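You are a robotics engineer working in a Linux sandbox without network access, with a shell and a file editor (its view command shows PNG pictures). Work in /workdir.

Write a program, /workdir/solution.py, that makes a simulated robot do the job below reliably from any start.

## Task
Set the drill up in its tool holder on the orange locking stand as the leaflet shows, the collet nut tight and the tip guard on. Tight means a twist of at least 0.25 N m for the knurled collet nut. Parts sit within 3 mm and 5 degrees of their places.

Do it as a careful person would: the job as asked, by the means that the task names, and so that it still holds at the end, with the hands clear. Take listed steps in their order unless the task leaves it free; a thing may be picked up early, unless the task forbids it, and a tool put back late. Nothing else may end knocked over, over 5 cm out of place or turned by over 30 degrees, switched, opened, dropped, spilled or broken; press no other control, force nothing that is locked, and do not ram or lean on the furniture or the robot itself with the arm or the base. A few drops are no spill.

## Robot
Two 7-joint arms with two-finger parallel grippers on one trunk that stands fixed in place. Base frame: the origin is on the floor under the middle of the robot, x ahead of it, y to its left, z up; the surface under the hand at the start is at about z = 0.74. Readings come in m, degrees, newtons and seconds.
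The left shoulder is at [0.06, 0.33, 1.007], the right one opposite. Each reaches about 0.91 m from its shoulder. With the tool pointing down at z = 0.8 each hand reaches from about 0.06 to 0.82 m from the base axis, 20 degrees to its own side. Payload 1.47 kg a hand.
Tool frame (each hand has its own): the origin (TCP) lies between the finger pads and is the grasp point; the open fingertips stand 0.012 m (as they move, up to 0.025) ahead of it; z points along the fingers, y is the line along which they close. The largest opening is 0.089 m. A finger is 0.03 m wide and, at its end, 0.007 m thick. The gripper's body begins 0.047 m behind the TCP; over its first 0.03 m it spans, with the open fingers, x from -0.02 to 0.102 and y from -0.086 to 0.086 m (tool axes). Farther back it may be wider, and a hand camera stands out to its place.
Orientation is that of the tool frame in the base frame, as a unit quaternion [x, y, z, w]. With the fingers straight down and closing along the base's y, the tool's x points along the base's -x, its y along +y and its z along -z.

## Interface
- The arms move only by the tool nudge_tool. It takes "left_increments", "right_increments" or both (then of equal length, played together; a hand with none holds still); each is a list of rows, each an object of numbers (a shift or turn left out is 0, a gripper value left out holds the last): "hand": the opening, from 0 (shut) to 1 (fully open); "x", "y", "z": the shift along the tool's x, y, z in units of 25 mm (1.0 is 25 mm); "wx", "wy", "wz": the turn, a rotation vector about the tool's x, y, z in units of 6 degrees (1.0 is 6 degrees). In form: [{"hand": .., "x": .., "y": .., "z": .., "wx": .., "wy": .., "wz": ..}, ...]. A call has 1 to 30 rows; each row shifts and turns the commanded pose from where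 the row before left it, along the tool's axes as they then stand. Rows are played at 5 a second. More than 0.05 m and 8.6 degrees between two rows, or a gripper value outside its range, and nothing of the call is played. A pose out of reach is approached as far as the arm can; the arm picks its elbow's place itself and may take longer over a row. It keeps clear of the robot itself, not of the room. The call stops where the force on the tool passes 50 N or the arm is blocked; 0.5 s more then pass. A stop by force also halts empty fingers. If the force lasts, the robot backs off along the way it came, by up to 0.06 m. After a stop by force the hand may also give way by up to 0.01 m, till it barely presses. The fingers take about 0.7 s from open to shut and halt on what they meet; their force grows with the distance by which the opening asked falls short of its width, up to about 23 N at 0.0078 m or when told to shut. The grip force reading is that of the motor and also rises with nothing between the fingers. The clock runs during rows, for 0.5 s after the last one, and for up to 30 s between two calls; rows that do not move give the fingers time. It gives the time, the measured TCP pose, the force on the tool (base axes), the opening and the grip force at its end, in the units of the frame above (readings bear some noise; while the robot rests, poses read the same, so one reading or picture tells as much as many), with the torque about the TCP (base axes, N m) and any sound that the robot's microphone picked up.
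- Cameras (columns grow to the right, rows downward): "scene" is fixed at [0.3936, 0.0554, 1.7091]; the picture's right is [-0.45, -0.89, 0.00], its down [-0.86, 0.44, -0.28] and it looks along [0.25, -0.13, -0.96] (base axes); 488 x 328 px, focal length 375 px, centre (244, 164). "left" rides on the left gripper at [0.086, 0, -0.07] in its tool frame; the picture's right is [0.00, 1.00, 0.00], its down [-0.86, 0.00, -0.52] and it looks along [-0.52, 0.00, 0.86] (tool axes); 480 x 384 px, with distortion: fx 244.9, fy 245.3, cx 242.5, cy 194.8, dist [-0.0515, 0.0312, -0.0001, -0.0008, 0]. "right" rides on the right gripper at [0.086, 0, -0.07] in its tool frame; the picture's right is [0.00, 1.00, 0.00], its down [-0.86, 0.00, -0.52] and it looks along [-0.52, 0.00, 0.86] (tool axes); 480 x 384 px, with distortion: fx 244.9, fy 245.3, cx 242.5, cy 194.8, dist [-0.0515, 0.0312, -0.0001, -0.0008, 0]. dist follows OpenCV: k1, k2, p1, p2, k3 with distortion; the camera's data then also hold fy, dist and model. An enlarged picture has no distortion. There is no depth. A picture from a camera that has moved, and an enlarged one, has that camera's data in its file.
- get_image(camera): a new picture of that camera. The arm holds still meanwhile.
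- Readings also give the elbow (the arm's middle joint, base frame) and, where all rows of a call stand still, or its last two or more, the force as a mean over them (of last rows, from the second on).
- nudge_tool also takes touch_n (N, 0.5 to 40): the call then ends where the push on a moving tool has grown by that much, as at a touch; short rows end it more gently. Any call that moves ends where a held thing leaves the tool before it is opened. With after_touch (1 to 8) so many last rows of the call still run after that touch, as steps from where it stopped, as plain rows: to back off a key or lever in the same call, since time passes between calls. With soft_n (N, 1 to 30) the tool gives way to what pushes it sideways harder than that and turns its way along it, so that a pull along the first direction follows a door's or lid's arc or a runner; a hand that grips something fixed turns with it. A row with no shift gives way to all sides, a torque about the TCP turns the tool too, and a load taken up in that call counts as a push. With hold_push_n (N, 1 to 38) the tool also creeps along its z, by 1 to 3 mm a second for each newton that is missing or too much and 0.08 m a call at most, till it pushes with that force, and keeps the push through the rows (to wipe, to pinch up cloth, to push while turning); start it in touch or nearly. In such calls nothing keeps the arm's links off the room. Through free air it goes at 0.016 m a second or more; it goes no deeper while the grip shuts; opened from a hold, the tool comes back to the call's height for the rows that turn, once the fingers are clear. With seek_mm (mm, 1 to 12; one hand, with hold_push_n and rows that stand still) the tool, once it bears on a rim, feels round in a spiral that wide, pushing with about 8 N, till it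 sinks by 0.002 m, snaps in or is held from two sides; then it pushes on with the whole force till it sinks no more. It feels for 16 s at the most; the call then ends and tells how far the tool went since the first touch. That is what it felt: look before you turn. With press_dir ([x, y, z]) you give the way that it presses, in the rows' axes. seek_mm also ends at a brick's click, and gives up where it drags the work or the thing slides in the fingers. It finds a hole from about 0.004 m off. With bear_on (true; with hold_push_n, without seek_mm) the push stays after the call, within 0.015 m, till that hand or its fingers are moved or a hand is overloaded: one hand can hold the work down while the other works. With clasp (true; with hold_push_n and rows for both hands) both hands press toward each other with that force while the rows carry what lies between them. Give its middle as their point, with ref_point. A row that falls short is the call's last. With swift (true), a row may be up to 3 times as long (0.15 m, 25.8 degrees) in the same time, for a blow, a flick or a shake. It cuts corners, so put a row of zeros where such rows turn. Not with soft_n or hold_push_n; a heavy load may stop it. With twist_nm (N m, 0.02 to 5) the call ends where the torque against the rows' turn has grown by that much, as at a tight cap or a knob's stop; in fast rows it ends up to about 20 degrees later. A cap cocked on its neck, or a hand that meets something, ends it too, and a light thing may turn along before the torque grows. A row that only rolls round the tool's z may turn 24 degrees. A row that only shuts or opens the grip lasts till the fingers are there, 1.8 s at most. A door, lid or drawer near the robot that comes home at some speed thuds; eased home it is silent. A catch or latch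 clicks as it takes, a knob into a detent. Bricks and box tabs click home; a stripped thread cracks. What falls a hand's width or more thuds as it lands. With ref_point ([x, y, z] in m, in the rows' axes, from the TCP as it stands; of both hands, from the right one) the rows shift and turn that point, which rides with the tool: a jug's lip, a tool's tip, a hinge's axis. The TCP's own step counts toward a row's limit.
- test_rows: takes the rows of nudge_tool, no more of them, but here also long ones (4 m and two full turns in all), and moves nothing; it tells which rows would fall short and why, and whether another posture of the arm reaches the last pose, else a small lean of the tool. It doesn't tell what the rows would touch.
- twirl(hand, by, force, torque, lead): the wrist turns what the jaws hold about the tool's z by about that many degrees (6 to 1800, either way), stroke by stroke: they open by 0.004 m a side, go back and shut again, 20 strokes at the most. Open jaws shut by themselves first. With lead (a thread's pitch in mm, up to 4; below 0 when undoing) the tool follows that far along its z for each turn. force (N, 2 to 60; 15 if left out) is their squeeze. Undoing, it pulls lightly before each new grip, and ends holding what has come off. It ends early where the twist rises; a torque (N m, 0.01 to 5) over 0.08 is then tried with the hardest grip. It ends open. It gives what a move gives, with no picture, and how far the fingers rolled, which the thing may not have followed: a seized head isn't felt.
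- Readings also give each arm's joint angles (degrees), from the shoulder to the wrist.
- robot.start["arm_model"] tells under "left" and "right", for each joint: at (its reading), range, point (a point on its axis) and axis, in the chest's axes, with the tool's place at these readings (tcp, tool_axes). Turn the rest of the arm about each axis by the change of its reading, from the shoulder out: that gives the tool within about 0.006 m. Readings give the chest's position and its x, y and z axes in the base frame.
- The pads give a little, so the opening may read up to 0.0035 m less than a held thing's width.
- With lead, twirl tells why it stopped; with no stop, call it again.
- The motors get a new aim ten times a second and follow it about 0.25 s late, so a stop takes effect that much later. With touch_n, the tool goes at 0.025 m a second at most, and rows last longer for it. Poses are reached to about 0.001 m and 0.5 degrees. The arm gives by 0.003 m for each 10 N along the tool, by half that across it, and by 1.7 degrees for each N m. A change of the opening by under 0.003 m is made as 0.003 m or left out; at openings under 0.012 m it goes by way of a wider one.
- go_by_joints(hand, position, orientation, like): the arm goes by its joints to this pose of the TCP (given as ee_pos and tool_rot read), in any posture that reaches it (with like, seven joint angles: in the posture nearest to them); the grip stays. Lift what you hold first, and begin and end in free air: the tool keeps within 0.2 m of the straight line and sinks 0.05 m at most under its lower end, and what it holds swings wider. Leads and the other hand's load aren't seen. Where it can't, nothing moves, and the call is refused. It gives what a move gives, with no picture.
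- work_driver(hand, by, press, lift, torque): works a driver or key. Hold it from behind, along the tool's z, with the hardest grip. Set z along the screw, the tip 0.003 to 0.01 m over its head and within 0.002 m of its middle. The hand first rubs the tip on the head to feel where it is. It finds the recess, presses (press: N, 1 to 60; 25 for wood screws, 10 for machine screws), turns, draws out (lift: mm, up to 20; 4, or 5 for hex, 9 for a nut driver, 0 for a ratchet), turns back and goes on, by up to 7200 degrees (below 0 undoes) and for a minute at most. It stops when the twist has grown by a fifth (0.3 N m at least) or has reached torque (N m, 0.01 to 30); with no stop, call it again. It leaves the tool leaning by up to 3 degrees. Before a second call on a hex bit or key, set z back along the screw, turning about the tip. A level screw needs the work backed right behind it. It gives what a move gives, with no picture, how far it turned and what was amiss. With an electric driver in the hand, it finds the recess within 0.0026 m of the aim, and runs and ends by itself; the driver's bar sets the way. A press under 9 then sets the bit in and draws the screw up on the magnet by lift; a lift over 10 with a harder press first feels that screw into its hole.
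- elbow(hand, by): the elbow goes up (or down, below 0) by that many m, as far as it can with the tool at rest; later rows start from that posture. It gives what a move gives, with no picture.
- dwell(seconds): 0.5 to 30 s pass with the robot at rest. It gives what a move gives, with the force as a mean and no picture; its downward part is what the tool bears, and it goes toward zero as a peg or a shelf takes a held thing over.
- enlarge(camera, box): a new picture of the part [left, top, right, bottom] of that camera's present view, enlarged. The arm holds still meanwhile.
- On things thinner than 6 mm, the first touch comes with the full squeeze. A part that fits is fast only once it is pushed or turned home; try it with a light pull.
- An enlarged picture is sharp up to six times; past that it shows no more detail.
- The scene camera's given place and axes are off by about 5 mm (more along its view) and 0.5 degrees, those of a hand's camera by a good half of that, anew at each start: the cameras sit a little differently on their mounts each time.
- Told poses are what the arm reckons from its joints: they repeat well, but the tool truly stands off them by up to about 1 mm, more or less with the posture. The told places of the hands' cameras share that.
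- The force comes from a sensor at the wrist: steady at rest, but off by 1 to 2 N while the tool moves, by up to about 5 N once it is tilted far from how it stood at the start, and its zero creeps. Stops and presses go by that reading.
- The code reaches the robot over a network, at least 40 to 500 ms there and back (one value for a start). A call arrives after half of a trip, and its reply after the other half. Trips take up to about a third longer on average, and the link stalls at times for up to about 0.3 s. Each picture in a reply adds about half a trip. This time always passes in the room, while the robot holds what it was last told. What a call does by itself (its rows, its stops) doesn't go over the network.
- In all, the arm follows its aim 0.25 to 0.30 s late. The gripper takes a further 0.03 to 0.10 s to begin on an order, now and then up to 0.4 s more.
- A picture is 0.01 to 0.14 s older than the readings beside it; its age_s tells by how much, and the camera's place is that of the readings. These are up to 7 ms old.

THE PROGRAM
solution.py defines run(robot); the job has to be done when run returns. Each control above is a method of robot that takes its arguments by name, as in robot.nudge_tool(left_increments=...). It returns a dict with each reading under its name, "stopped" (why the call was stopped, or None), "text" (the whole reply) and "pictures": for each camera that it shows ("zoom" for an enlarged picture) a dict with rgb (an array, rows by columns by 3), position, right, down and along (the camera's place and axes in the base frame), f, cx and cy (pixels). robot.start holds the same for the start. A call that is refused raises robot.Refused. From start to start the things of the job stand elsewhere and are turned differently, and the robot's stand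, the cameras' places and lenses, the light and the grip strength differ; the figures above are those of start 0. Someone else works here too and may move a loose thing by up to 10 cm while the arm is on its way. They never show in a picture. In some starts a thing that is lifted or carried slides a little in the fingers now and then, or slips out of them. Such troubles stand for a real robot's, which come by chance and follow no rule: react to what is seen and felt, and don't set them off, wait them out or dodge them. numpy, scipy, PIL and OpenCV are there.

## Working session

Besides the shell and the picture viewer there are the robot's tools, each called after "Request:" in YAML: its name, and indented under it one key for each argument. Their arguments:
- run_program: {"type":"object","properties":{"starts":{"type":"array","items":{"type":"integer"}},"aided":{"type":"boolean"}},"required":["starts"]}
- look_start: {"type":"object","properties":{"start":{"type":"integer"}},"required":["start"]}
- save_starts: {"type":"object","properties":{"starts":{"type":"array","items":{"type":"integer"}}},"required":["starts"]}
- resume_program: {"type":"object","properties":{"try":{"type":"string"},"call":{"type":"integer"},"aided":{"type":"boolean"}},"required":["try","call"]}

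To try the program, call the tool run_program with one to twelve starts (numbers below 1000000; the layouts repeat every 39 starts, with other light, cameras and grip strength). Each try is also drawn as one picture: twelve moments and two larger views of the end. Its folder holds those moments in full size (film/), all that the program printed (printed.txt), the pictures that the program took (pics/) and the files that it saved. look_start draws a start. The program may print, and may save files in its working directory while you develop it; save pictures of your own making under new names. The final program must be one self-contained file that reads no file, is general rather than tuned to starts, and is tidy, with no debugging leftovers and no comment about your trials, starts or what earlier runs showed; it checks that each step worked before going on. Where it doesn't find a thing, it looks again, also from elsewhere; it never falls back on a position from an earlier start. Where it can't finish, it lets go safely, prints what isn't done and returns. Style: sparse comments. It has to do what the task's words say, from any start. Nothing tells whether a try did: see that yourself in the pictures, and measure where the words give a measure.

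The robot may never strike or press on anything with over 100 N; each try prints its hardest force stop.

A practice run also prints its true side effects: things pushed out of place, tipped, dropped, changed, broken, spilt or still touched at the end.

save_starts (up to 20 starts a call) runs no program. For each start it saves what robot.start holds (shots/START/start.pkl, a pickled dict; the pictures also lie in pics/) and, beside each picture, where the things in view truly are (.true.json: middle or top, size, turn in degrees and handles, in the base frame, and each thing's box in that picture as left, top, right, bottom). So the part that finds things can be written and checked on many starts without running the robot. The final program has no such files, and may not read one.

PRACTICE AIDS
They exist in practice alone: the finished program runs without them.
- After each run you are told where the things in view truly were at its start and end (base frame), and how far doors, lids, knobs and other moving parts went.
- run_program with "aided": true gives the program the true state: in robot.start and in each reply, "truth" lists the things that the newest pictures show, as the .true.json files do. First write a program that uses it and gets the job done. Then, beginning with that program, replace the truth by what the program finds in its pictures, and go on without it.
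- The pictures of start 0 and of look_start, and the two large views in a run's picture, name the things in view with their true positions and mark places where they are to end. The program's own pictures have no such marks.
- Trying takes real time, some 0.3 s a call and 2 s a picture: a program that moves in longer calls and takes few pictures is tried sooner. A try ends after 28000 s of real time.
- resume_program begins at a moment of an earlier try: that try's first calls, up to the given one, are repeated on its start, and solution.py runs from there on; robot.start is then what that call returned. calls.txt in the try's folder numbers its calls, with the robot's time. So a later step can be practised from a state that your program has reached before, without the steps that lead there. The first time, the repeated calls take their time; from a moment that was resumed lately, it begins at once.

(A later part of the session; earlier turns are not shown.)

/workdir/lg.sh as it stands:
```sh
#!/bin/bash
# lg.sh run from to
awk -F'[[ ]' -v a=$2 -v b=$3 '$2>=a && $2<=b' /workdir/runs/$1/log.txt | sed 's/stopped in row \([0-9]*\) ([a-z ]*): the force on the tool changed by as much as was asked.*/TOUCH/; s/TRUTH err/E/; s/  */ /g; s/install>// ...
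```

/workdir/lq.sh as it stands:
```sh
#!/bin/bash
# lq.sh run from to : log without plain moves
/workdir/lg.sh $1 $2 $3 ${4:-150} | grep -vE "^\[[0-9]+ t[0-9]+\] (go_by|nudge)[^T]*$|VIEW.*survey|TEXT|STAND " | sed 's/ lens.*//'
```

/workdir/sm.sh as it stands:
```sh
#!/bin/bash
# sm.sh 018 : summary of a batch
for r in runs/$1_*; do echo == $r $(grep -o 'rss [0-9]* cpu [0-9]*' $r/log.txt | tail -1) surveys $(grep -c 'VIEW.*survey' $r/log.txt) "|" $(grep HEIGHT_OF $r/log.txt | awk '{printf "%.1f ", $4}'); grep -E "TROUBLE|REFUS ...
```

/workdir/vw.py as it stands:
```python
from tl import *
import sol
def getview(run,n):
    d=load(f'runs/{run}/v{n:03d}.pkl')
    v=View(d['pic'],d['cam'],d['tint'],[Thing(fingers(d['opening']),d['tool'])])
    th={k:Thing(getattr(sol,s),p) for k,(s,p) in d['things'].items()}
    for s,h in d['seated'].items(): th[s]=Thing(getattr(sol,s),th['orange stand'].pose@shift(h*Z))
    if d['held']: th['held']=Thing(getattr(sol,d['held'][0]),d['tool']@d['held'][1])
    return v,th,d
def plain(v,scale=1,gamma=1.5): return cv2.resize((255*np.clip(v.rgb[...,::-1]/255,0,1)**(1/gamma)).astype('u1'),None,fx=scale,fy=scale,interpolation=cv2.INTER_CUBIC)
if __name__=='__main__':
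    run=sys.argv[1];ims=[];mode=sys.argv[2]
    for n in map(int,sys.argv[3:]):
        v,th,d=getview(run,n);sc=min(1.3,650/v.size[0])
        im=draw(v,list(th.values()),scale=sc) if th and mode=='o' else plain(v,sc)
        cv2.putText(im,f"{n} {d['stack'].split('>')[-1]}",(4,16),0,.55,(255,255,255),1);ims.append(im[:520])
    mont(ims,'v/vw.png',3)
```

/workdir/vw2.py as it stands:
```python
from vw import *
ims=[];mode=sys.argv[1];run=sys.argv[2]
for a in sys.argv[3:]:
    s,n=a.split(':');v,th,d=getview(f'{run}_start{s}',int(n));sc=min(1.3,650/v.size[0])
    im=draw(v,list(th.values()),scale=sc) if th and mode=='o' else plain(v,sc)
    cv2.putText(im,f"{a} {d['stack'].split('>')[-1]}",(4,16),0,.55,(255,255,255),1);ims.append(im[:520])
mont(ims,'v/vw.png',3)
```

Request:
run_program:
  starts: [117,118,119,121,125,128,129,130,131,132,135,136]
  aided: true

```text
start 117: the program ran to its end; ended at 433 s after 212 calls; force stops 0; side effects: none; picture: runs/019_start117/film.png
truly, at the start (base frame, m): tool holder middle [0.694, -0.041, 0.762], turned 179.0 degrees; marking ring middle [0.788, 0.125, 0.746], turned -124.0 degrees; collet middle [0.566, -0.145, 0.76], turned 95.0 degrees; drill bit middle [0.74, -0.125, 0.786], turned -180.0 degrees; tip guard middle [0.559, -0.002, 0.764], turned -59.0 degrees; knurled collet nut middle [0.56, -0.081, 0.753], turned -148.0 degrees
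truly, at the end (base frame, m): tool holder middle [0.68, 0.05, 0.809], turned 91.0 degrees; marking ring middle [0.68, 0.05, 0.844], turned -134.0 degrees; collet middle [0.68, 0.05, 0.864], turned 122.0 degrees; tip guard middle [0.681, 0.05, 0.912], turned -50.0 degrees; knurled collet nut middle [0.68, 0.05, 0.875], turned -152.0 degrees
The drill is set up. real 722 s

start 118: the program ran to its end; ended at 442 s after 235 calls; force stops 0; side effects: none; picture: runs/019_start118/film.png
truly, at the start (base frame, m): tool holder middle [0.63, 0.193, 0.762], turned -175.0 degrees; marking ring middle [0.641, 0.365, 0.746], turned -33.0 degrees; collet middle [0.694, 0.171, 0.76], turned 124.0 degrees; drill bit middle [0.69, -0.075, 0.786], turned 180.0 degrees; tip guard middle [0.528, 0.118, 0.764], turned -86.0 degrees; knurled collet nut middle [0.447, 0.122, 0.753], turned -29.0 degrees
truly, at the end (base frame, m): tool holder middle [0.63, 0.1, 0.809], turned -90.0 degrees; marking ring middle [0.63, 0.099, 0.844], turned -81.0 degrees; collet middle [0.629, 0.1, 0.864], turned 119.0 degrees; drill bit middle [0.629, 0.1, 0.886], turned -159.0 degrees; tip guard middle [0.629, 0.099, 0.912], turned -67.0 degrees; knurled collet nut middle [0.63, 0.1, 0.875], turned -41.0 degrees
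The drill is set up. real 762 s

start 119: the program ran to its end; ended at 595 s after 316 calls; force stops 1, the hardest at 53 N; side effects: none; picture: runs/019_start119/film.png
truly, at the start (base frame, m): tool holder middle [0.653, 0.005, 0.762], turned -60.0 degrees; marking ring middle [0.361, 0.174, 0.746], turned -27.0 degrees; collet middle [0.666, 0.179, 0.76], turned -37.0 degrees; drill bit middle [0.64, -0.225, 0.786], turned 180.0 degrees; tip guard middle [0.549, -0.19, 0.764], turned 27.0 degrees; knurled collet nut middle [0.417, -0.157, 0.753], turned -16.0 degrees
truly, at the end (base frame, m): tool holder middle [0.58, -0.051, 0.809], turned -91.0 degrees; marking ring middle [0.58, -0.051, 0.844], turned 52.0 degrees; collet middle [0.58, -0.05, 0.864], turned -122.0 degrees; drill bit middle [0.58, -0.05, 0.886], turned -171.0 degrees; tip guard middle [0.581, -0.05, 0.912], turned 37.0 degrees; knurled collet nut middle [0.58, -0.051, 0.875], turned -30.0 degrees
the right arm was stopped: stopped (right hand): the force on the tool passed its limit at 53 N (the readings are from after the stop); the commanded pose is now the measured one; trying again
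the fingers shut to 0 mm on the marking ring; trying again
the collet nut cannot be grasped where it is; trying again
The drill is set up. real 917 s

start 121: the program ran to its end; ended at 410 s after 196 calls; force stops 0; side effects: none; picture: runs/019_start121/film.png
truly, at the start (base frame, m): tool holder middle [0.611, 0.187, 0.762], turned 171.0 degrees; marking ring middle [0.429, -0.008, 0.746], turned -173.0 degrees; collet middle [0.497, 0.068, 0.76], turned -51.0 degrees; drill bit middle [0.64, -0.225, 0.786], turned 180.0 degrees; tip guard middle [0.495, -0.133, 0.764], turned 70.0 degrees; knurled collet nut middle [0.58, -0.177, 0.753], turned 76.0 degrees
truly, at the end (base frame, m): tool holder middle [0.58, -0.05, 0.809], turned -89.0 degrees; marking ring middle [0.58, -0.051, 0.844], turned -150.0 degrees; collet middle [0.58, -0.05, 0.864], turned -54.0 degrees; drill bit middle [0.58, -0.05, 0.886], turned -159.0 degrees; tip guard middle [0.581, -0.05, 0.912], turned 89.0 degrees; knurled collet nut middle [0.58, -0.05, 0.875], turned 68.0 degrees
The drill is set up. real 705 s

start 125: the program ran to its end; ended at 466 s after 190 calls; force stops 0; side effects: none; picture: runs/019_start125/film.png
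truly, at the start (base frame, m): tool holder middle [0.459, -0.121, 0.762], turned 89.0 degrees; marking ring middle [0.371, -0.07, 0.746], turned -68.0 degrees; collet middle [0.447, 0.166, 0.76], turned -62.0 degrees; drill bit middle [0.69, -0.275, 0.786], turned -180.0 degrees; tip guard middle [0.518, -0.133, 0.764], turned 162.0 degrees; knurled collet nut middle [0.753, -0.086, 0.753], turned 94.0 degrees
truly, at the end (base frame, m): tool holder middle [0.63, -0.1, 0.809], turned 91.0 degrees; marking ring middle [0.63, -0.1, 0.844], turned -85.0 degrees; collet middle [0.63, -0.1, 0.864], turned -99.0 degrees; drill bit middle [0.63, -0.1, 0.886], turned -158.0 degrees; tip guard middle [0.631, -0.1, 0.912], turned 142.0 degrees; knurled collet nut middle [0.63, -0.1, 0.875], turned 63.0 degrees
The drill is set up. real 753 s

start 128: the program ran to its end; ended at 448 s after 199 calls; force stops 0; side effects: none; picture: runs/019_start128/film.png
truly, at the start (base frame, m): tool holder middle [0.532, 0.216, 0.762], turned -117.0 degrees; marking ring middle [0.446, -0.002, 0.746], turned 102.0 degrees; collet middle [0.585, -0.152, 0.76], turned -46.0 degrees; drill bit middle [0.64, -0.225, 0.786], turned 180.0 degrees; tip guard middle [0.427, -0.121, 0.764], turned -58.0 degrees; knurled collet nut middle [0.481, -0.21, 0.753], turned 53.0 degrees
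truly, at the end (base frame, m): tool holder middle [0.58, -0.051, 0.809], turned -89.0 degrees; marking ring middle [0.58, -0.051, 0.844], turned 114.0 degrees; collet middle [0.58, -0.051, 0.864], turned -32.0 degrees; drill bit middle [0.58, -0.051, 0.886], turned -159.0 degrees; tip guard middle [0.58, -0.05, 0.912], turned -58.0 degrees; knurled collet nut middle [0.58, -0.051, 0.875], turned 40.0 degrees
The drill is set up. real 721 s

start 129: the program ran to its end; ended at 491 s after 224 calls; force stops 0; side effects: none; picture: runs/019_start129/film.png
truly, at the start (base frame, m): tool holder middle [0.451, 0.179, 0.762], turned 21.0 degrees; marking ring middle [0.52, 0.053, 0.746], turned 138.0 degrees; collet middle [0.689, 0.305, 0.76], turned -39.0 degrees; drill bit middle [0.69, -0.125, 0.786], turned 180.0 degrees; tip guard middle [0.675, -0.05, 0.764], turned 77.0 degrees; knurled collet nut middle [0.719, 0.198, 0.753], turned -127.0 degrees
truly, at the end (base frame, m): tool holder middle [0.63, 0.05, 0.809], turned -89.0 degrees; marking ring middle [0.63, 0.049, 0.844], turned 150.0 degrees; collet middle [0.63, 0.049, 0.864], turned -58.0 degrees; drill bit middle [0.63, 0.049, 0.886], turned -158.0 degrees; tip guard middle [0.63, 0.049, 0.912], turned 87.0 degrees; knurled collet nut middle [0.63, 0.05, 0.875], turned -166.0 degrees
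The drill is set up. real 752 s

start 130: the program ran to its end; ended at 835 s after 608 calls; force stops 0; side effects: none; picture: runs/019_start130/film.png
truly, at the start (base frame, m): tool holder middle [0.583, 0.208, 0.762], turned 145.0 degrees; marking ring middle [0.707, 0.044, 0.746], turned -29.0 degrees; collet middle [0.522, 0.254, 0.76], turned 13.0 degrees; drill bit middle [0.64, -0.225, 0.786], turned 180.0 degrees; tip guard middle [0.669, -0.04, 0.764], turned 151.0 degrees; knurled collet nut middle [0.727, -0.162, 0.753], turned 151.0 degrees
truly, at the end (base frame, m): tool holder middle [0.58, -0.051, 0.809], turned -90.0 degrees; marking ring middle [0.58, -0.051, 0.844], turned -19.0 degrees; collet middle [0.58, -0.051, 0.864], turned -21.0 degrees; drill bit middle [0.58, -0.051, 0.886], turned -161.0 degrees; tip guard middle [0.798, -0.075, 0.751], turned -175.0 degrees; knurled collet nut middle [0.58, -0.051, 0.875], turned 136.0 degrees
the fingers shut to 0 mm on the marking ring; trying again
the tip guard left the fingers; trying again
the tip guard cannot be grasped where it is; trying again
the tip guard cannot be grasped where it is; trying again
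the tip guard cannot be grasped where it is; trying again
the tip guard cannot be grasped where it is; trying again
the tip guard cannot be grasped where it is; trying again
the tip guard cannot be grasped where it is; trying again
Not done: fit the tip guard real 1344 s

start 131: the program ran to its end; ended at 439 s after 206 calls; force stops 0; side effects: none; picture: runs/019_start131/film.png
truly, at the start (base frame, m): tool holder middle [0.59, -0.071, 0.762], turned -155.0 degrees; marking ring middle [0.685, 0.169, 0.746], turned 83.0 degrees; collet middle [0.652, 0.072, 0.76], turned -2.0 degrees; drill bit middle [0.64, -0.125, 0.786], turned 180.0 degrees; tip guard middle [0.44, -0.014, 0.764], turned -51.0 degrees; knurled collet nut middle [0.495, 0.139, 0.753], turned 69.0 degrees
truly, at the end (base frame, m): tool holder middle [0.58, 0.049, 0.809], turned -90.0 degrees; marking ring middle [0.58, 0.049, 0.844], turned 74.0 degrees; collet middle [0.58, 0.049, 0.864], turned -18.0 degrees; drill bit middle [0.58, 0.05, 0.886], turned -158.0 degrees; tip guard middle [0.58, 0.049, 0.912], turned -31.0 degrees; knurled collet nut middle [0.58, 0.049, 0.875], turned 47.0 degrees
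The drill is set up. real 760 s

start 132: the program ran to its end; ended at 509 s after 238 calls; force stops 0; side effects: none; picture: runs/019_start132/film.png
truly, at the start (base frame, m): tool holder middle [0.651, -0.031, 0.762], turned -82.0 degrees; marking ring middle [0.471, 0.199, 0.746], turned -157.0 degrees; collet middle [0.384, 0.133, 0.76], turned -10.0 degrees; drill bit middle [0.64, -0.225, 0.786], turned 180.0 degrees; tip guard middle [0.549, -0.227, 0.764], turned 155.0 degrees; knurled collet nut middle [0.405, 0.001, 0.753], turned 114.0 degrees
truly, at the end (base frame, m): tool holder middle [0.58, -0.051, 0.809], turned -91.0 degrees; marking ring middle [0.58, -0.051, 0.844], turned -178.0 degrees; collet middle [0.58, -0.051, 0.864], turned -48.0 degrees; drill bit middle [0.58, -0.051, 0.886], turned -162.0 degrees; tip guard middle [0.58, -0.051, 0.912], turned 165.0 degrees; knurled collet nut middle [0.58, -0.051, 0.875], turned 71.0 degrees
the tool holder left the fingers; trying again
The drill is set up. real 818 s

start 135: the program ran to its end; ended at 500 s after 237 calls; force stops 0; side effects: none; picture: runs/019_start135/film.png
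truly, at the start (base frame, m): tool holder middle [0.593, 0.406, 0.762], turned 17.0 degrees; marking ring middle [0.433, 0.284, 0.746], turned -94.0 degrees; collet middle [0.487, 0.145, 0.76], turned 3.0 degrees; drill bit middle [0.64, -0.075, 0.786], turned 180.0 degrees; tip guard middle [0.499, 0.035, 0.764], turned 105.0 degrees; knurled collet nut middle [0.468, -0.05, 0.753], turned -85.0 degrees
truly, at the end (base frame, m): tool holder middle [0.58, 0.099, 0.809], turned 91.0 degrees; marking ring middle [0.58, 0.099, 0.844], turned -83.0 degrees; collet middle [0.58, 0.099, 0.864], turned -27.0 degrees; drill bit middle [0.58, 0.099, 0.886], turned -159.0 degrees; tip guard middle [0.58, 0.099, 0.912], turned 113.0 degrees; knurled collet nut middle [0.58, 0.099, 0.875], turned -87.0 degrees
the tool holder left the fingers; trying again
The drill is set up. real 818 s

start 136: the program ran to its end; ended at 432 s after 214 calls; force stops 0; side effects: none; picture: runs/019_start136/film.png
truly, at the start (base frame, m): tool holder middle [0.668, -0.049, 0.762], turned -116.0 degrees; marking ring middle [0.393, 0.058, 0.746], turned -66.0 degrees; collet middle [0.654, 0.126, 0.76], turned 157.0 degrees; drill bit middle [0.64, -0.225, 0.786], turned 180.0 degrees; tip guard middle [0.566, -0.249, 0.764], turned -148.0 degrees; knurled collet nut middle [0.661, 0.06, 0.753], turned -172.0 degrees
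truly, at the end (base frame, m): tool holder middle [0.58, -0.05, 0.809], turned 91.0 degrees; marking ring middle [0.58, -0.05, 0.844], turned -85.0 degrees; collet middle [0.58, -0.05, 0.864], turned 135.0 degrees; drill bit middle [0.58, -0.05, 0.886], turned -160.0 degrees; tip guard middle [0.58, -0.05, 0.912], turned -128.0 degrees; knurled collet nut middle [0.58, -0.05, 0.875], turned 157.0 degrees
The drill is set up. real 710 s
```

```bash
cd /workdir; ./sm.sh 019; ./lg.sh 019_start119 0 130 200 | grep -v "VIEW.*survey" | head -150
```

```text
== runs/019_start117 rss 310 cpu 56 surveys 4 | 78.0 97.4 103.5 102.2 128.0 121.7 148.5
[32 t60] REFUSED go_by_joints it found no way there; nothing moved
== runs/019_start118 rss 310 cpu 63 surveys 6 | 83.5 75.8 95.5 101.3 102.0 125.6 120.2 145.9
== runs/019_start119 rss 388 cpu 107 surveys 14 | 88.4 77.5 97.6 103.1 101.9 0.0 127.9 122.2 146.9
[95 t165] TROUBLE install>check>height_of>travel the right arm was stopped: stopped (right hand): the force on the tool passed its limit at 53 N (the readings are from af
[125 t208] TROUBLE install>take the fingers shut to 0 mm on the marking ring
[223 t350] PLAN none collet nut 1.1s
[223 t350] PLAN none collet nut 1.1s
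[223 t350] TROUBLE install>rearrange the collet nut cannot be grasped where it is
== runs/019_start121 rss 296 cpu 54 surveys 4 | 77.9 97.4 103.0 100.8 127.6 121.9 147.1
== runs/019_start125 rss 308 cpu 52 surveys 4 | 77.6 97.3 104.2 101.8 127.7 121.7 147.8
== runs/019_start128 rss 309 cpu 51 surveys 4 | 78.5 97.1 102.7 101.7 127.0 120.7 147.3
[30 t66] REFUSED go_by_joints it found no way there; nothing moved
== runs/019_start129 rss 362 cpu 58 surveys 8 | 78.1 97.2 103.6 103.5 127.6 121.7 147.1
== runs/019_start130 rss 390 cpu 249 surveys 48 | 78.2 96.8 103.8 102.1 127.5 121.2 0.0 0.0 0.0 0.0 0.0 0.0
[62 t104] TROUBLE install>take the fingers shut to 0 mm on the marking ring
[215 t418] TROUBLE install>take>lift the tip guard left the fingers
[236 t432] PLAN none tip guard 0.7s
[236 t432] PLAN none tip guard 0.7s
[236 t432] TROUBLE install>rearrange the tip guard cannot be grasped where it is
[310 t517] PLAN none tip guard 0.7s
[310 t517] PLAN none tip guard 0.7s
[310 t517] TROUBLE install>rearrange the tip guard cannot be grasped where it is
[384 t595] PLAN none tip guard 0.7s
[384 t595] PLAN none tip guard 0.7s
[384 t595] TROUBLE install>rearrange the tip guard cannot be grasped where it is
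[458 t672] PLAN none tip guard 0.7s
[458 t672] PLAN none tip guard 0.7s
[458 t672] TROUBLE install>rearrange the tip guard cannot be grasped where it is
[532 t749] PLAN none tip guard 0.7s
[532 t749] PLAN none tip guard 0.7s
[532 t749] TROUBLE install>rearrange the tip guard cannot be grasped where it is
[606 t827] PLAN none tip guard 0.7s
[606 t827] PLAN none tip guard 0.7s
[606 t827] TROUBLE install>rearrange the tip guard cannot be grasped where it is
== runs/019_start131 rss 299 cpu 51 surveys 4 | 77.2 97.4 103.7 101.2 127.9 121.7 147.7
[30 t64] REFUSED go_by_joints it found no way there; nothing moved
== runs/019_start132 rss 322 cpu 81 surveys 6 | 0.0 87.0 77.1 96.6 102.8 101.2 127.3 121.2 147.4
[30 t66] TROUBLE install>insert>approach>travel the tool holder left the fingers
== runs/019_start135 rss 313 cpu 68 surveys 6 | 0.0 77.1 98.1 103.2 103.1 126.6 121.1 146.9
[29 t55] TROUBLE install>take>lift the tool holder left the fingers
[105 t181] LOWER False
== runs/019_start136 rss 310 cpu 46 surveys 4 | 87.4 77.7 97.7 103.0 101.9 127.5 121.3 147.1
[1 t2] go_by l [ 462.7 143.1 1111. ] F [-0.4, 0.1, -0.3] w88.9 
[2 t5] go_by l [ 550.7 190.1 1120.6] F [-0.4, -0.1, -0.6] w88.9 
[3 t7] go_by r [ 463.3 -144.6 1118.3] F [-0.2, -0.3, -0.1] w88.9 
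[4 t10] go_by r [ 552.2 -189.1 1121.1] F [-0.2, -0.9, -0.2] w88.9 
[18 t15] FIND leaflet LEAFLET [ 421.9 -335.5 832.6] ax [45 0 89] 15.6s
[18 t15] FIND orange stand STAND [580.2 -51.1 783. ] ax [ 0 0 100] 8.4s
[18 t15] FIND blue stand OTHER_STAND [579.6 117.3 779. ] ax [ 0 0 100] 2.9s
[18 t15] FIND drill rack RACK [ 639.6 -249.7 754.5] ax [ 0 0 100] 14.6s
[18 t15] FIND tool holder HOLDER [654.8 4.1 762.2] ax [ 50 -86 0] E [ 1.8 -0.9 0.2] tilt 90 est 90.0 16.1s
[18 t15] FIND collet nut None 36.2s
[18 t15] FIND marking ring RING [363.5 172.2 746. ] ax [ 0 0 100] E [ 2.5 -1.8 0. ] tilt 0 est 0.0 2.7s
[18 t15] FIND tip guard GUARD [ 549.7 -191.5 764. ] ax [ 0 0 100] E [ 0.7 -1.5 0. ] tilt 0 est 0.0 1.2s
[18 t15] FIND collet COLLET [666.6 178.5 760. ] ax [ 0 0 100] E [ 0.6 -0.5 0. ] tilt 0 est 0.0 5.2s
[19 t42] go_by l [ 412.3 129.4 1098. ] F [-0.1, 0.1, -0.8] w88.9 
[20 t44] go_by r [ 412.4 -131. 1098.1] F [0.1, -0.8, -0.2] w88.9 
[34 t49] FIND collet nut None 6.8s
[35 t59] go_by l [ 570.8 360.2 1092. ] F [-0.2, 0.0, -0.9] w88.9 
[36 t62] go_by r [ 570.5 -359.7 1093.2] F [-0.5, -0.9, -0.4] w88.9 
[50 t66] FIND collet nut None 6.5s
[51 t76] go_by r [ 324.6 -330.3 1059.7] F [0.0, -0.6, 0.0] w88.9 
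[52 t79] go_by l [ 325. 329.4 1058.9] F [0.2, 0.0, 0.1] w88.9 
[66 t83] RECHECK failed leaflet
[66 t83] FIND collet nut None 5.7s
[66 t83] FIND collet nut NUT [ 882.6 -591.9 761.4] ax [69 73 0] E [ 465.6 -434.9 8.4] tilt 0 est 90.0 24.4s
[66 t83] PLAN tool holder right cost 20.3/1.9/3.3 lean 60 tip [ 6.9 -0. 13. ] tilt 31 open 58 6.6s
[67 t116] go_by l [ 349.8 430.4 1070.3] F [0.1, -0.2, 0.4] w88.9 
[68 t119] go_by r [ 465.6 -253.4 1068.1] F [-0.3, -0.2, 0.6] w88.9 
[69 t120] go_by r [ 598.7 -153.4 986.2] F [0.5, 0.2, 1.2] w88.9 
[70 t122] go_by r [676.7 -55.7 826.3] F [0.8, 0.6, 2.5] w88.9 
[71 t124] nudge r [676.6 -56.2 826.6] F [0.7, 0.7, 2.4] w58.1 
[73 t125] VIEW 11 take>look_closely right lens [ 89.7 -0.6 -76.1] rss 388 cpu 72
[73 t125] EXAMINE 11 HOLDER [653.2 3. 762.2] ax [ 51 -86 0] E [ 0.2 -2. 0.2] tilt 90 est 90.0 d [-1.6 -1.1 0. ] 0deg q0.51 0s
[73 t125] PLAN tool holder right cost 19.0/1.9/2.1 lean 60 tip [ 6.9 -0. 13. ] tilt 31 open 58 0.0s
[74 t126] nudge r [675.4 -57. 826.7] F [0.9, 0.8, 2.4] w58.1 
[75 t129] nudge r [670.4 -36.2 792.1] F [0.7, 0.7, 2.3] w58.1 {'touch_n': 4} 
[76 t130] nudge r [667.9 -26.7 774.7] F [1.0, 0.8, 2.7] w58.1 {'touch_n': 4} 
[77 t132] nudge r [668.2 -26.8 775. ] F [1.1, 0.8, 2.5] w45.6 
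[78 t135] nudge r [667.9 -27.4 884.1] F [0.9, 0.8, -3.2] w45.6 
[78 t135] STATION cost 15.0 [575.8 -38.8 851.8] fall 0.0 [ 54. 54. -10. 69. -43. 91. 129.]
[79 t136] go_by r [667.4 -27.1 974.4] F [0.7, 1.1, -2.7] w45.6 
[80 t139] go_by r [ 575.2 -38.8 1036.4] F [1.1, -1.8, -8.3] w45.6 
[81 t141] go_by r [575.9 -38.1 947.5] F [1.4, -1.9, -7.9] w45.6 
[83 t142] VIEW 12 insert>line_up>aim right lens [ 89.7 -0.6 -76.1] rss 388 cpu 72
[83 t142] LOAD HOLDER [581. -52.2 913.3] ax [ -1 2 100] E [-0. -0.2 1.3] tilt 1 est 1.2 d [ 0.1 -0. 1.8] 1.1deg
[83 t142] STAND [580.5 -51.3] d [ 0.1 -0.3]
[84 t145] nudge r [575.5 -38.2 927.7] F [1.4, -1.9, -7.8] w45.6 {'touch_n': 5} 
[86 t146] VIEW 13 insert>line_up>aim right lens [ 89.7 -0.6 -76.1] rss 388 cpu 73
[86 t146] LOAD HOLDER [580.5 -52. 893.1] ax [ 0 1 100] E [ 0.5 -1. 0.1] tilt 0 est 0.3 d [-0.2 0. 0.7] 0.5deg
[86 t146] STAND [580.6 -51.5] d [ 0.1 -0.2]
[86 t146] STATION cost 2.1 [575.6 -38. 853.6] fall 0.0 [ 57. 54. -14. 70. -39. 89. 128.]
[87 t149] nudge r [575.3 -38.2 919.3] F [1.7, -1.7, -7.7] w45.6 {'touch_n': 8} 
[88 t151] nudge r [574.8 -38.4 902.2] F [1.5, -1.6, -7.9] w45.6 {'touch_n': 8} 
[89 t154] nudge r [576.1 -38. 884.4] F [1.6, -2.0, -7.8] w45.6 {'touch_n': 8} 
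[90 t156] nudge r [576.4 -37.2 867.7] F [1.6, -1.6, -7.4] w45.6 {'touch_n': 8} 
[91 t158] nudge r [575.4 -37.7 855.1] F [1.5, -1.3, -5.8] w45.6 {'touch_n': 8} TOUCH
[91 t158] LOWER True
[92 t160] nudge r [575.3 -38.2 854.1] F [1.6, -1.7, -2.3] w58.1 
[93 t162] nudge r [558. 10.2 885.2] F [1.6, -1.8, -2.7] w58.1 
[94 t164] go_by r [562.7 -60.9 905.3] F [32.5, 30.1, -6.9] w66.5 
[95 t165] go_by r [560.9 -64.3 909.7] F [1.3, -1.6, -0.4] w68.0 stopped (right hand): the force on the tool passed its limit at 53 N (the readings are from after the stop); the commanded pose is now t
[95 t165] TEXT clock: 164.6 | left_ee_pos: [0.3508, 0.4293, 1.0716] | left_tool_rot: [1.0, -0.002, 0.002, -0.001] | left_contact_force: [0.4, -0.4, 1.9] | left_wrist_torque: [0.03, 0.03, 0.01] | left_
[95 t165] TROUBLE check>height_of>travel the right arm was stopped: stopped (right hand): the force on the tool passed its limit at 53 N (the readings are from after the stop); the commanded pose is n
[96 t166] go_by r [ 507.9 -137.4 947.4] F [0.0, -0.4, 0.2] w67.6 {'stops so far': '1, the hardest at 53 N'}
[98 t167] VIEW 14 recover>check>height_of>look_at_stand right lens [ 89.7 -0.6 -76.1] rss 388 cpu 74
[98 t167] STAND [579.7 -50.3] d [-0.9 1.3]
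[98 t167] HEIGHT_OF 88.39351578590004
[99 t171] go_by r [579.6 -50.3 934.9] F [0.1, -0.4, 0.3] w67.6 {'stops so far': '1, the hardest at 53 N'}
[100 t172] nudge r [579.4 -50. 934.8] F [-0.1, -0.6, 0.2] w59.7 {'stops so far': '1, the hardest at 53 N'}
[102 t173] VIEW 15 turn_home>straddle>look_at_stand right lens [ 89.7 -0.6 -76.1] rss 388 cpu 75
[102 t173] STAND [579.9 -50.6] d [ 0.3 -0.3]
[103 t176] nudge r [580. -50.7 894.8] F [-0.1, -0.4, 0.3] w59.7 {'touch_n': 4} {'stops so far': '1, the hardest at 53 N'}
[104 t177] nudge r [580. -50.6 875.3] F [-0.1, -0.1, 0.4] w59.7 {'touch_n': 4} {'stops so far': '1, the hardest at 53 N'}
[105 t178] nudge r [580.1 -50.5 875.8] F [0.1, -0.1, 0.4] w59.7 {'stops so far': '1, the hardest at 53 N'}
[106 t180] nudge r [579.9 -50. 875.9] F [0.3, -0.4, 0.0] w35.7 {'stops so far': '1, the hardest at 53 N'}
[107 t182] nudge r [578.7 -50.5 866. ] F [0.2, 0.2, 0.2] w35.7 {'twist_nm': 0.25} stopped in row 6 (right hand): the torque grew by the amount asked; the commanded pose is now the measured one {'stops
[107 t182] TEXT clock: 181.8 | left_ee_pos: [0.3503, 0.4302, 1.0698] | left_tool_rot: [1.0, -0.001, 0.0, 0.0] | left_contact_force: [0.4, 0.1, 0.1] | left_wrist_torque: [-0.01, 0.05, 0.02] | left_grip
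[108 t183] nudge r [578.7 -50.3 869.2] F [0.1, -0.4, 0.2] w60.4 {'stops so far': '1, the hardest at 53 N'}
[109 t185] nudge r [579.3 -50.3 928.8] F [0.2, -0.5, 0.0] w60.4 {'stops so far': '1, the hardest at 53 N'}
[110 t186] go_by r [ 560.4 -160.7 1045. ] F [0.3, -1.1, -0.3] w60.4 {'stops so far': '1, the hardest at 53 N'}
[111 t187] go_by r [ 560.5 -160.3 956.4] F [0.2, -0.4, 0.3] w60.4 {'stops so far': '1, the hardest at 53 N'}
[113 t189] VIEW 16 turn_home>check>height_of>look_at_stand right lens [ 89.7 -0.6 -76.1] rss 388 cpu 76
[113 t189] STAND [580. -50.4] d [0. 0.2]
[113 t189] HEIGHT_OF 77.5354737576572
[113 t189] PLAN marking ring right cost 4.2/0.7/1.4 lean 0 tip [ 0. -0. 3.] tilt 0 open 57.5 0.4s
[114 t192] go_by r [ 560.4 -159.6 1045.1] F [-0.3, -0.6, 0.1] w60.4 {'stops so far': '1, the hardest at 53 N'}
[115 t194] go_by r [363.4 171.6 825.8] F [-0.1, -0.5, 0.0] w60.4 {'stops so far': '1, the hardest at 53 N'}
[116 t195] nudge r [363.2 172.4 826. ] F [0.1, -0.4, 0.4] w57.8 {'stops so far': '1, the hardest at 53 N'}
[118 t196] VIEW 17 take>look_closely right lens [ 89.7 -0.6 -76.1] rss 388 cpu 77
[118 t196] EXAMINE 17 RING [361.5 174.4 746. ] ax [ 0 0 100] E [0.5 0.4 0. ] tilt 0 est 0.0 d [-2. 2.2 0. ] 0deg q0.77 0s
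[118 t196] PLAN marking ring right cost 3.8/0.7/1.0 lean 0 tip [ 0. -0. 3.] tilt 0 open 57.5 0.1s
[119 t198] nudge r [362. 174.4 826.2] F [0.1, -0.5, -0.1] w57.8 {'stops so far': '1, the hardest at 53 N'}
[120 t200] nudge r [361.6 173.5 785.7] F [0.0, -0.8, 0.2] w57.8 {'touch_n': 4} {'stops so far': '1, the hardest at 53 N'}
[121 t201] nudge r [361.4 174.9 786.3] F [-0.1, -0.4, 0.1] w57.8 {'touch_n': 4} {'stops so far': '1, the hardest at 53 N'}
[122 t203] nudge r [361.8 174.4 766.2] F [0.0, -0.3, 0.5] w57.8 {'touch_n': 4} {'stops so far': '1, the hardest at 53 N'}
[123 t204] nudge r [360.9 174.7 766.5] F [0.1, -0.4, 0.4] w0.0 {'stops so far': '1, the hardest at 53 N'}
[124 t206] nudge r [360.9 174.7 766.4] F [0.1, -0.6, 0.5] w57.4 {'stops so far': '1, the hardest at 53 N'}
[125 t208] nudge r [361.9 174.5 826.8] F [0.0, -0.6, 0.0] w57.4 {'stops so far': '1, the hardest at 53 N'}
[125 t208] TROUBLE take the fingers shut to 0 mm on the marking ring
[125 t208] PLAN marking ring right cost 3.8/0.7/1.0 lean 0 tip [ 0. -0. 3.] tilt 0 open 57.5 0.3s
[126 t209] go_by r [361.2 174.4 826.4] F [-0.1, -0.5, 0.0] w57.4 {'stops so far': '1, the hardest at 53 N'}
[128 t211] VIEW 18 take>look_closely right lens [ 89.7 -0.6 -76.1] rss 388 cpu 78
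[128 t211] EXAMINE 18 RING [355.2 183.6 746. ] ax [ 0 0 100] E [ 33.2 -65.4 0. ] tilt 0 est 0.0 d [-6.2 9.2 0. ] 0deg q0.00 3s
[129 t215] go_by r [ 550.9 -189.3 1113.4] F [-0.1, -1.5, -0.3] w57.4 {'stops so far': '1, the hardest at 53 N'}
[130 t217] nudge r [ 550.9 -190.5 1113.2] F [0.1, -1.6, -0.2] w88.9 {'stops so far': '1, the hardest at 53 N'}
```

View /workdir/runs/019_start119/film.png

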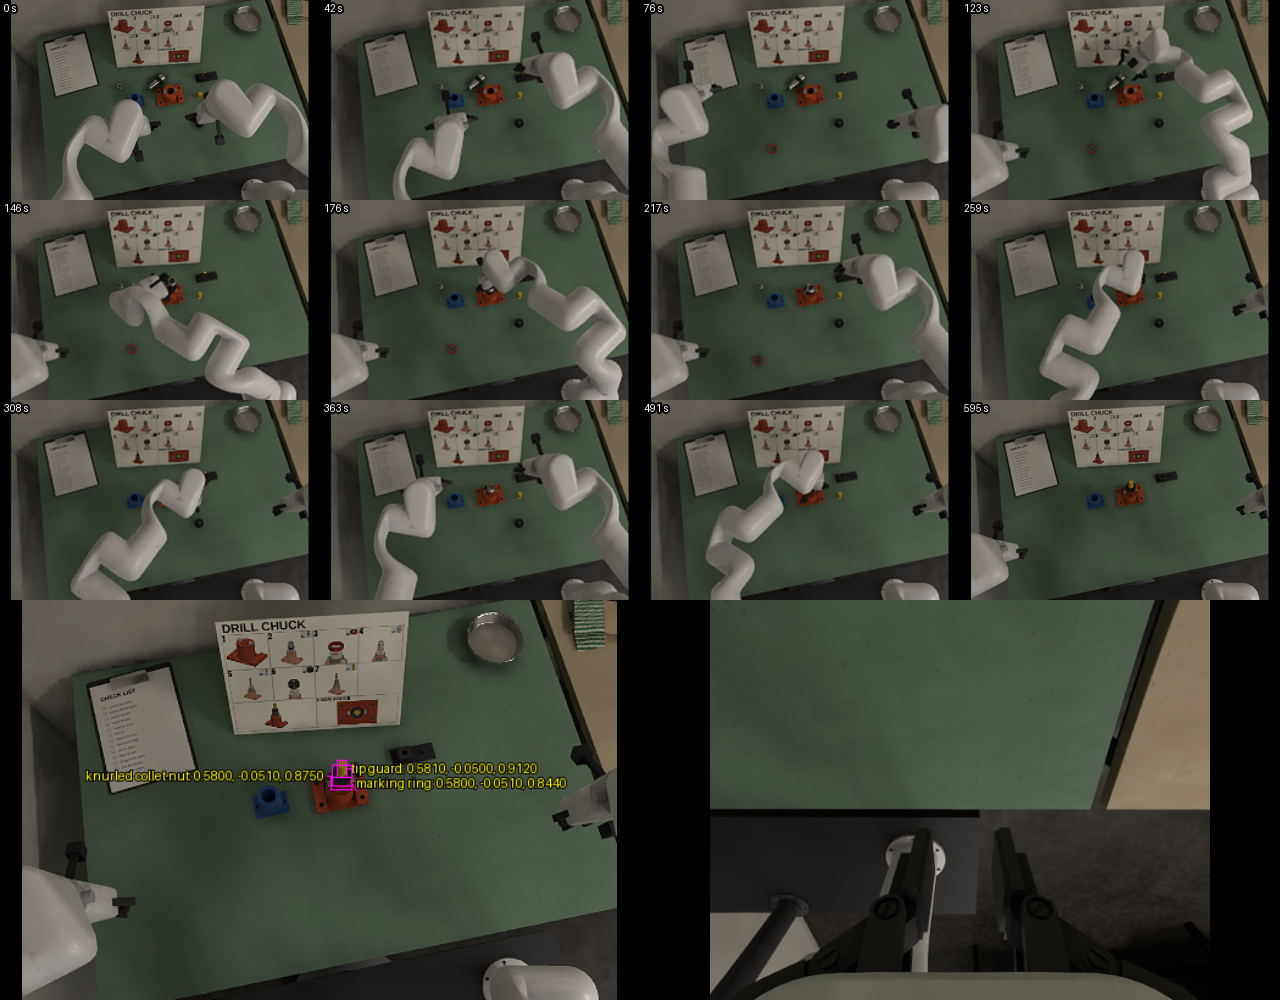

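```bash
cd /workdir && export OMP_NUM_THREADS=1 OPENBLAS_NUM_THREADS=1; grep -h "FIND leaflet" runs/019_start1{19,30}/log.txt; for r in runs/01[89]_*; do echo $r $(grep -h "FIND leaflet" $r/log.txt | head -1); done; python3 vw2.py o 019 119:2 119:4 119:5 130:$(grep "VIEW.*survey" runs/019_start130/log.txt | tail -7 | head -1 | awk '{print $4}') 130:$(grep "VIEW.*survey" runs/019_start130/log.txt | tail -8 | head -1 | awk '{print $4}')  130:$(grep "VIEW.*survey" runs/019_start130/log.txt | tail -5 | head -1 | awk '{print $4}');  ./lq.sh 019_start130 205 320 200
```

```text
[18 t15] FIND leaflet LEAFLET [ 421.9 -335.5  832.6] ax [45  0 89]  15.6s
[145 t224] FIND leaflet LEAFLET [ 429.8 -294.8  832.6] ax [45  0 89]  2.2s
[243 t366] FIND leaflet LEAFLET [426.2 342.3 832.6] ax [45  0 89]  2.3s
[18 t13] FIND leaflet LEAFLET [953.8 -33.9 832.6] ax [45 -1 89]  8.2s
[83 t118] FIND leaflet LEAFLET [876.9 449.4 832.6] ax [ 44 -12  89]  5.0s
[236 t432] FIND leaflet LEAFLET [834.6 495.2 832.6] ax [45  5 89]  3.6s
[256 t452] FIND leaflet LEAFLET [876.7 448.7 832.6] ax [ 44 -12  89]  4.0s
[330 t531] FIND leaflet LEAFLET [875.3 450.7 832.6] ax [ 44 -12  89]  3.9s
[404 t609] FIND leaflet LEAFLET [834.4 495.9 832.6] ax [45  5 89]  3.7s
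[478 t686] FIND leaflet LEAFLET [863.6 448.2 832.6] ax [ 44 -12  89]  3.8s
[552 t764] FIND leaflet LEAFLET [875.  450.6 832.6] ax [ 44 -12  89]  4.0s
runs/018_start79 [18 t18] FIND leaflet LEAFLET [938.4 123.6 832.6] ax [ 44 -10 89] 9.3s
runs/018_start81 [17 t14] FIND leaflet LEAFLET [932.5 139.4 832.6] ax [45 -4 89] 22.3s
runs/018_start82 [18 t19] FIND leaflet LEAFLET [883.3 -41.2 832.6] ax [45 -1 89] 22.5s
runs/018_start83 [18 t18] FIND leaflet LEAFLET [987. 56.1 832.6] ax [45 -7 89] 26.8s
runs/018_start84 [18 t15] FIND leaflet LEAFLET [908.3 354. 832.6] ax [45 4 89] 8.9s
runs/018_start85 [18 t15] FIND leaflet LEAFLET [855.4 200.9 832.6] ax [43 15 89] 21.4s
runs/018_start87 [18 t16] FIND leaflet LEAFLET [ 904.2 -106.6 832.6] ax [45 -1 89] 23.3s
runs/018_start88 [18 t14] FIND leaflet LEAFLET [882.5 450. 832.6] ax [45 5 89] 22.2s
runs/018_start91 [18 t16] FIND leaflet LEAFLET [871.7 449.5 832.6] ax [ 44 -12 89] 11.2s
runs/018_start93 [18 t20] FIND leaflet LEAFLET [924.8 37.1 832.6] ax [45 9 89] 7.4s
runs/018_start94 [18 t17] FIND leaflet LEAFLET [967.3 -59.4 832.6] ax [45 -7 89] 19.8s
runs/018_start95 [18 t16] FIND leaflet LEAFLET [931.1 62.7 832.6] ax [45 0 89] 23.7s
runs/019_start117 [18 t14] FIND leaflet LEAFLET [1013.8 -17.3 832.6] ax [45 3 89] 13.8s
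runs/019_start118 [18 t14] FIND leaflet LEAFLET [938. 126.4 832.6] ax [ 44 -10 89] 8.8s
runs/019_start119 [18 t15] FIND leaflet LEAFLET [ 421.9 -335.5 832.6] ax [45 0 89] 15.6s
runs/019_start121 [18 t14] FIND leaflet LEAFLET [883.1 -38.7 832.6] ax [45 0 89] 10.4s
runs/019_start125 [18 t19] FIND leaflet LEAFLET [1003.1 -83.5 832.6] ax [45 -2 89] 13.3s
runs/019_start128 [18 t16] FIND leaflet LEAFLET [833.9 40.1 832.6] ax [44 13 89] 11.4s
runs/019_start129 [18 t17] FIND leaflet None 14.8s
runs/019_start130 [18 t13] FIND leaflet LEAFLET [953.8 -33.9 832.6] ax [45 -1 89] 8.2s
runs/019_start131 [18 t15] FIND leaflet LEAFLET [967. 24.2 832.6] ax [ 37 -26 89] 17.8s
runs/019_start132 [18 t15] FIND leaflet LEAFLET [922.7 37.1 832.6] ax [45 9 89] 14.1s
runs/019_start135 [18 t16] FIND leaflet LEAFLET [854. 102.7 832.6] ax [45 3 89] 7.1s
runs/019_start136 [18 t13] FIND leaflet LEAFLET [872.8 454.3 832.6] ax [ 44 -11 89] 6.9s
[205 t403] VIEW 31 tighten>height_of>look_at_stand right
[205 t403] HEIGHT_OF 121.18395962246223
[205 t403] PLAN tip guard right cost 4.5/0.1/1.7 lean 0 tip [ 0. -0. 5.] tilt 0 open 31 2.1s
[210 t411] VIEW 32 take>look_closely right
[210 t411] EXAMINE 32 GUARD [668.8 -40.6 764. ] ax [ 0 0 100] E [-0.2 -0.6 0. ] tilt 0 est 0.0 d [-0.5 0.4 0. ] 0deg q0.70 0s
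[210 t411] PLAN tip guard right cost 4.2/0.1/1.2 lean 0 tip [ 0. -0. 5.] tilt 0 open 31 0.0s
[215 t418] TROUBLE take>lift the tip guard left the fingers
[218 t422] VIEW 33 recover>check>height_of>look_at_stand right
[218 t422] HEIGHT_OF None
[236 t432] FIND leaflet LEAFLET [834.6 495.2 832.6] ax [45 5 89] 3.6s
[236 t432] FIND tip guard GUARD [796.3 -76.8 750.5] ax [ 0 -100 -5] E [-1.7 -1.8 -0.5] tilt 93 est 92.6 2.8s
[236 t432] PLAN none tip guard 0.7s
[236 t432] PLAN none tip guard 0.7s
[236 t432] TROUBLE rearrange the tip guard cannot be grasped where it is
[240 t446] VIEW 36 recover>check>height_of>look_at_stand right
[240 t446] HEIGHT_OF None
[256 t452] FIND leaflet LEAFLET [876.7 448.7 832.6] ax [ 44 -12 89] 4.0s
[256 t452] FIND tip guard None 3.5s
[272 t467] FIND tip guard None 2.7s
[288 t478] FIND tip guard None 1.7s
[304 t488] FIND tip guard None 2.9s
[304 t488] FIND tip guard GUARD [797.8 -90.4 764. ] ax [ 0 0 100] E [ -0.2 -15.4 13. ] tilt 93 est 0.0 10.9s
[304 t488] PLAN tip guard right cost 7.2/1.6/2.6 lean 25 tip [ 3.4 -0. 11.7] tilt 25 open 31 4.9s
[310 t517] VIEW 45 take>look_closely right
[310 t517] EXAMINE 45 GUARD [797.6 -75.2 750.5] ax [ 0 -100 -5] E [-0.4 -0.2 -0.5] tilt 93 est 92.6 d [ -0.2 15.2 -13.5] 93deg q0.59 1s
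[310 t517] PLAN none tip guard 0.7s
[310 t517] PLAN none tip guard 0.7s
[310 t517] TROUBLE rearrange the tip guard cannot be grasped where it is
[313 t522] VIEW 46 recover>check>height_of>look_at_stand right
[313 t522] HEIGHT_OF None
```

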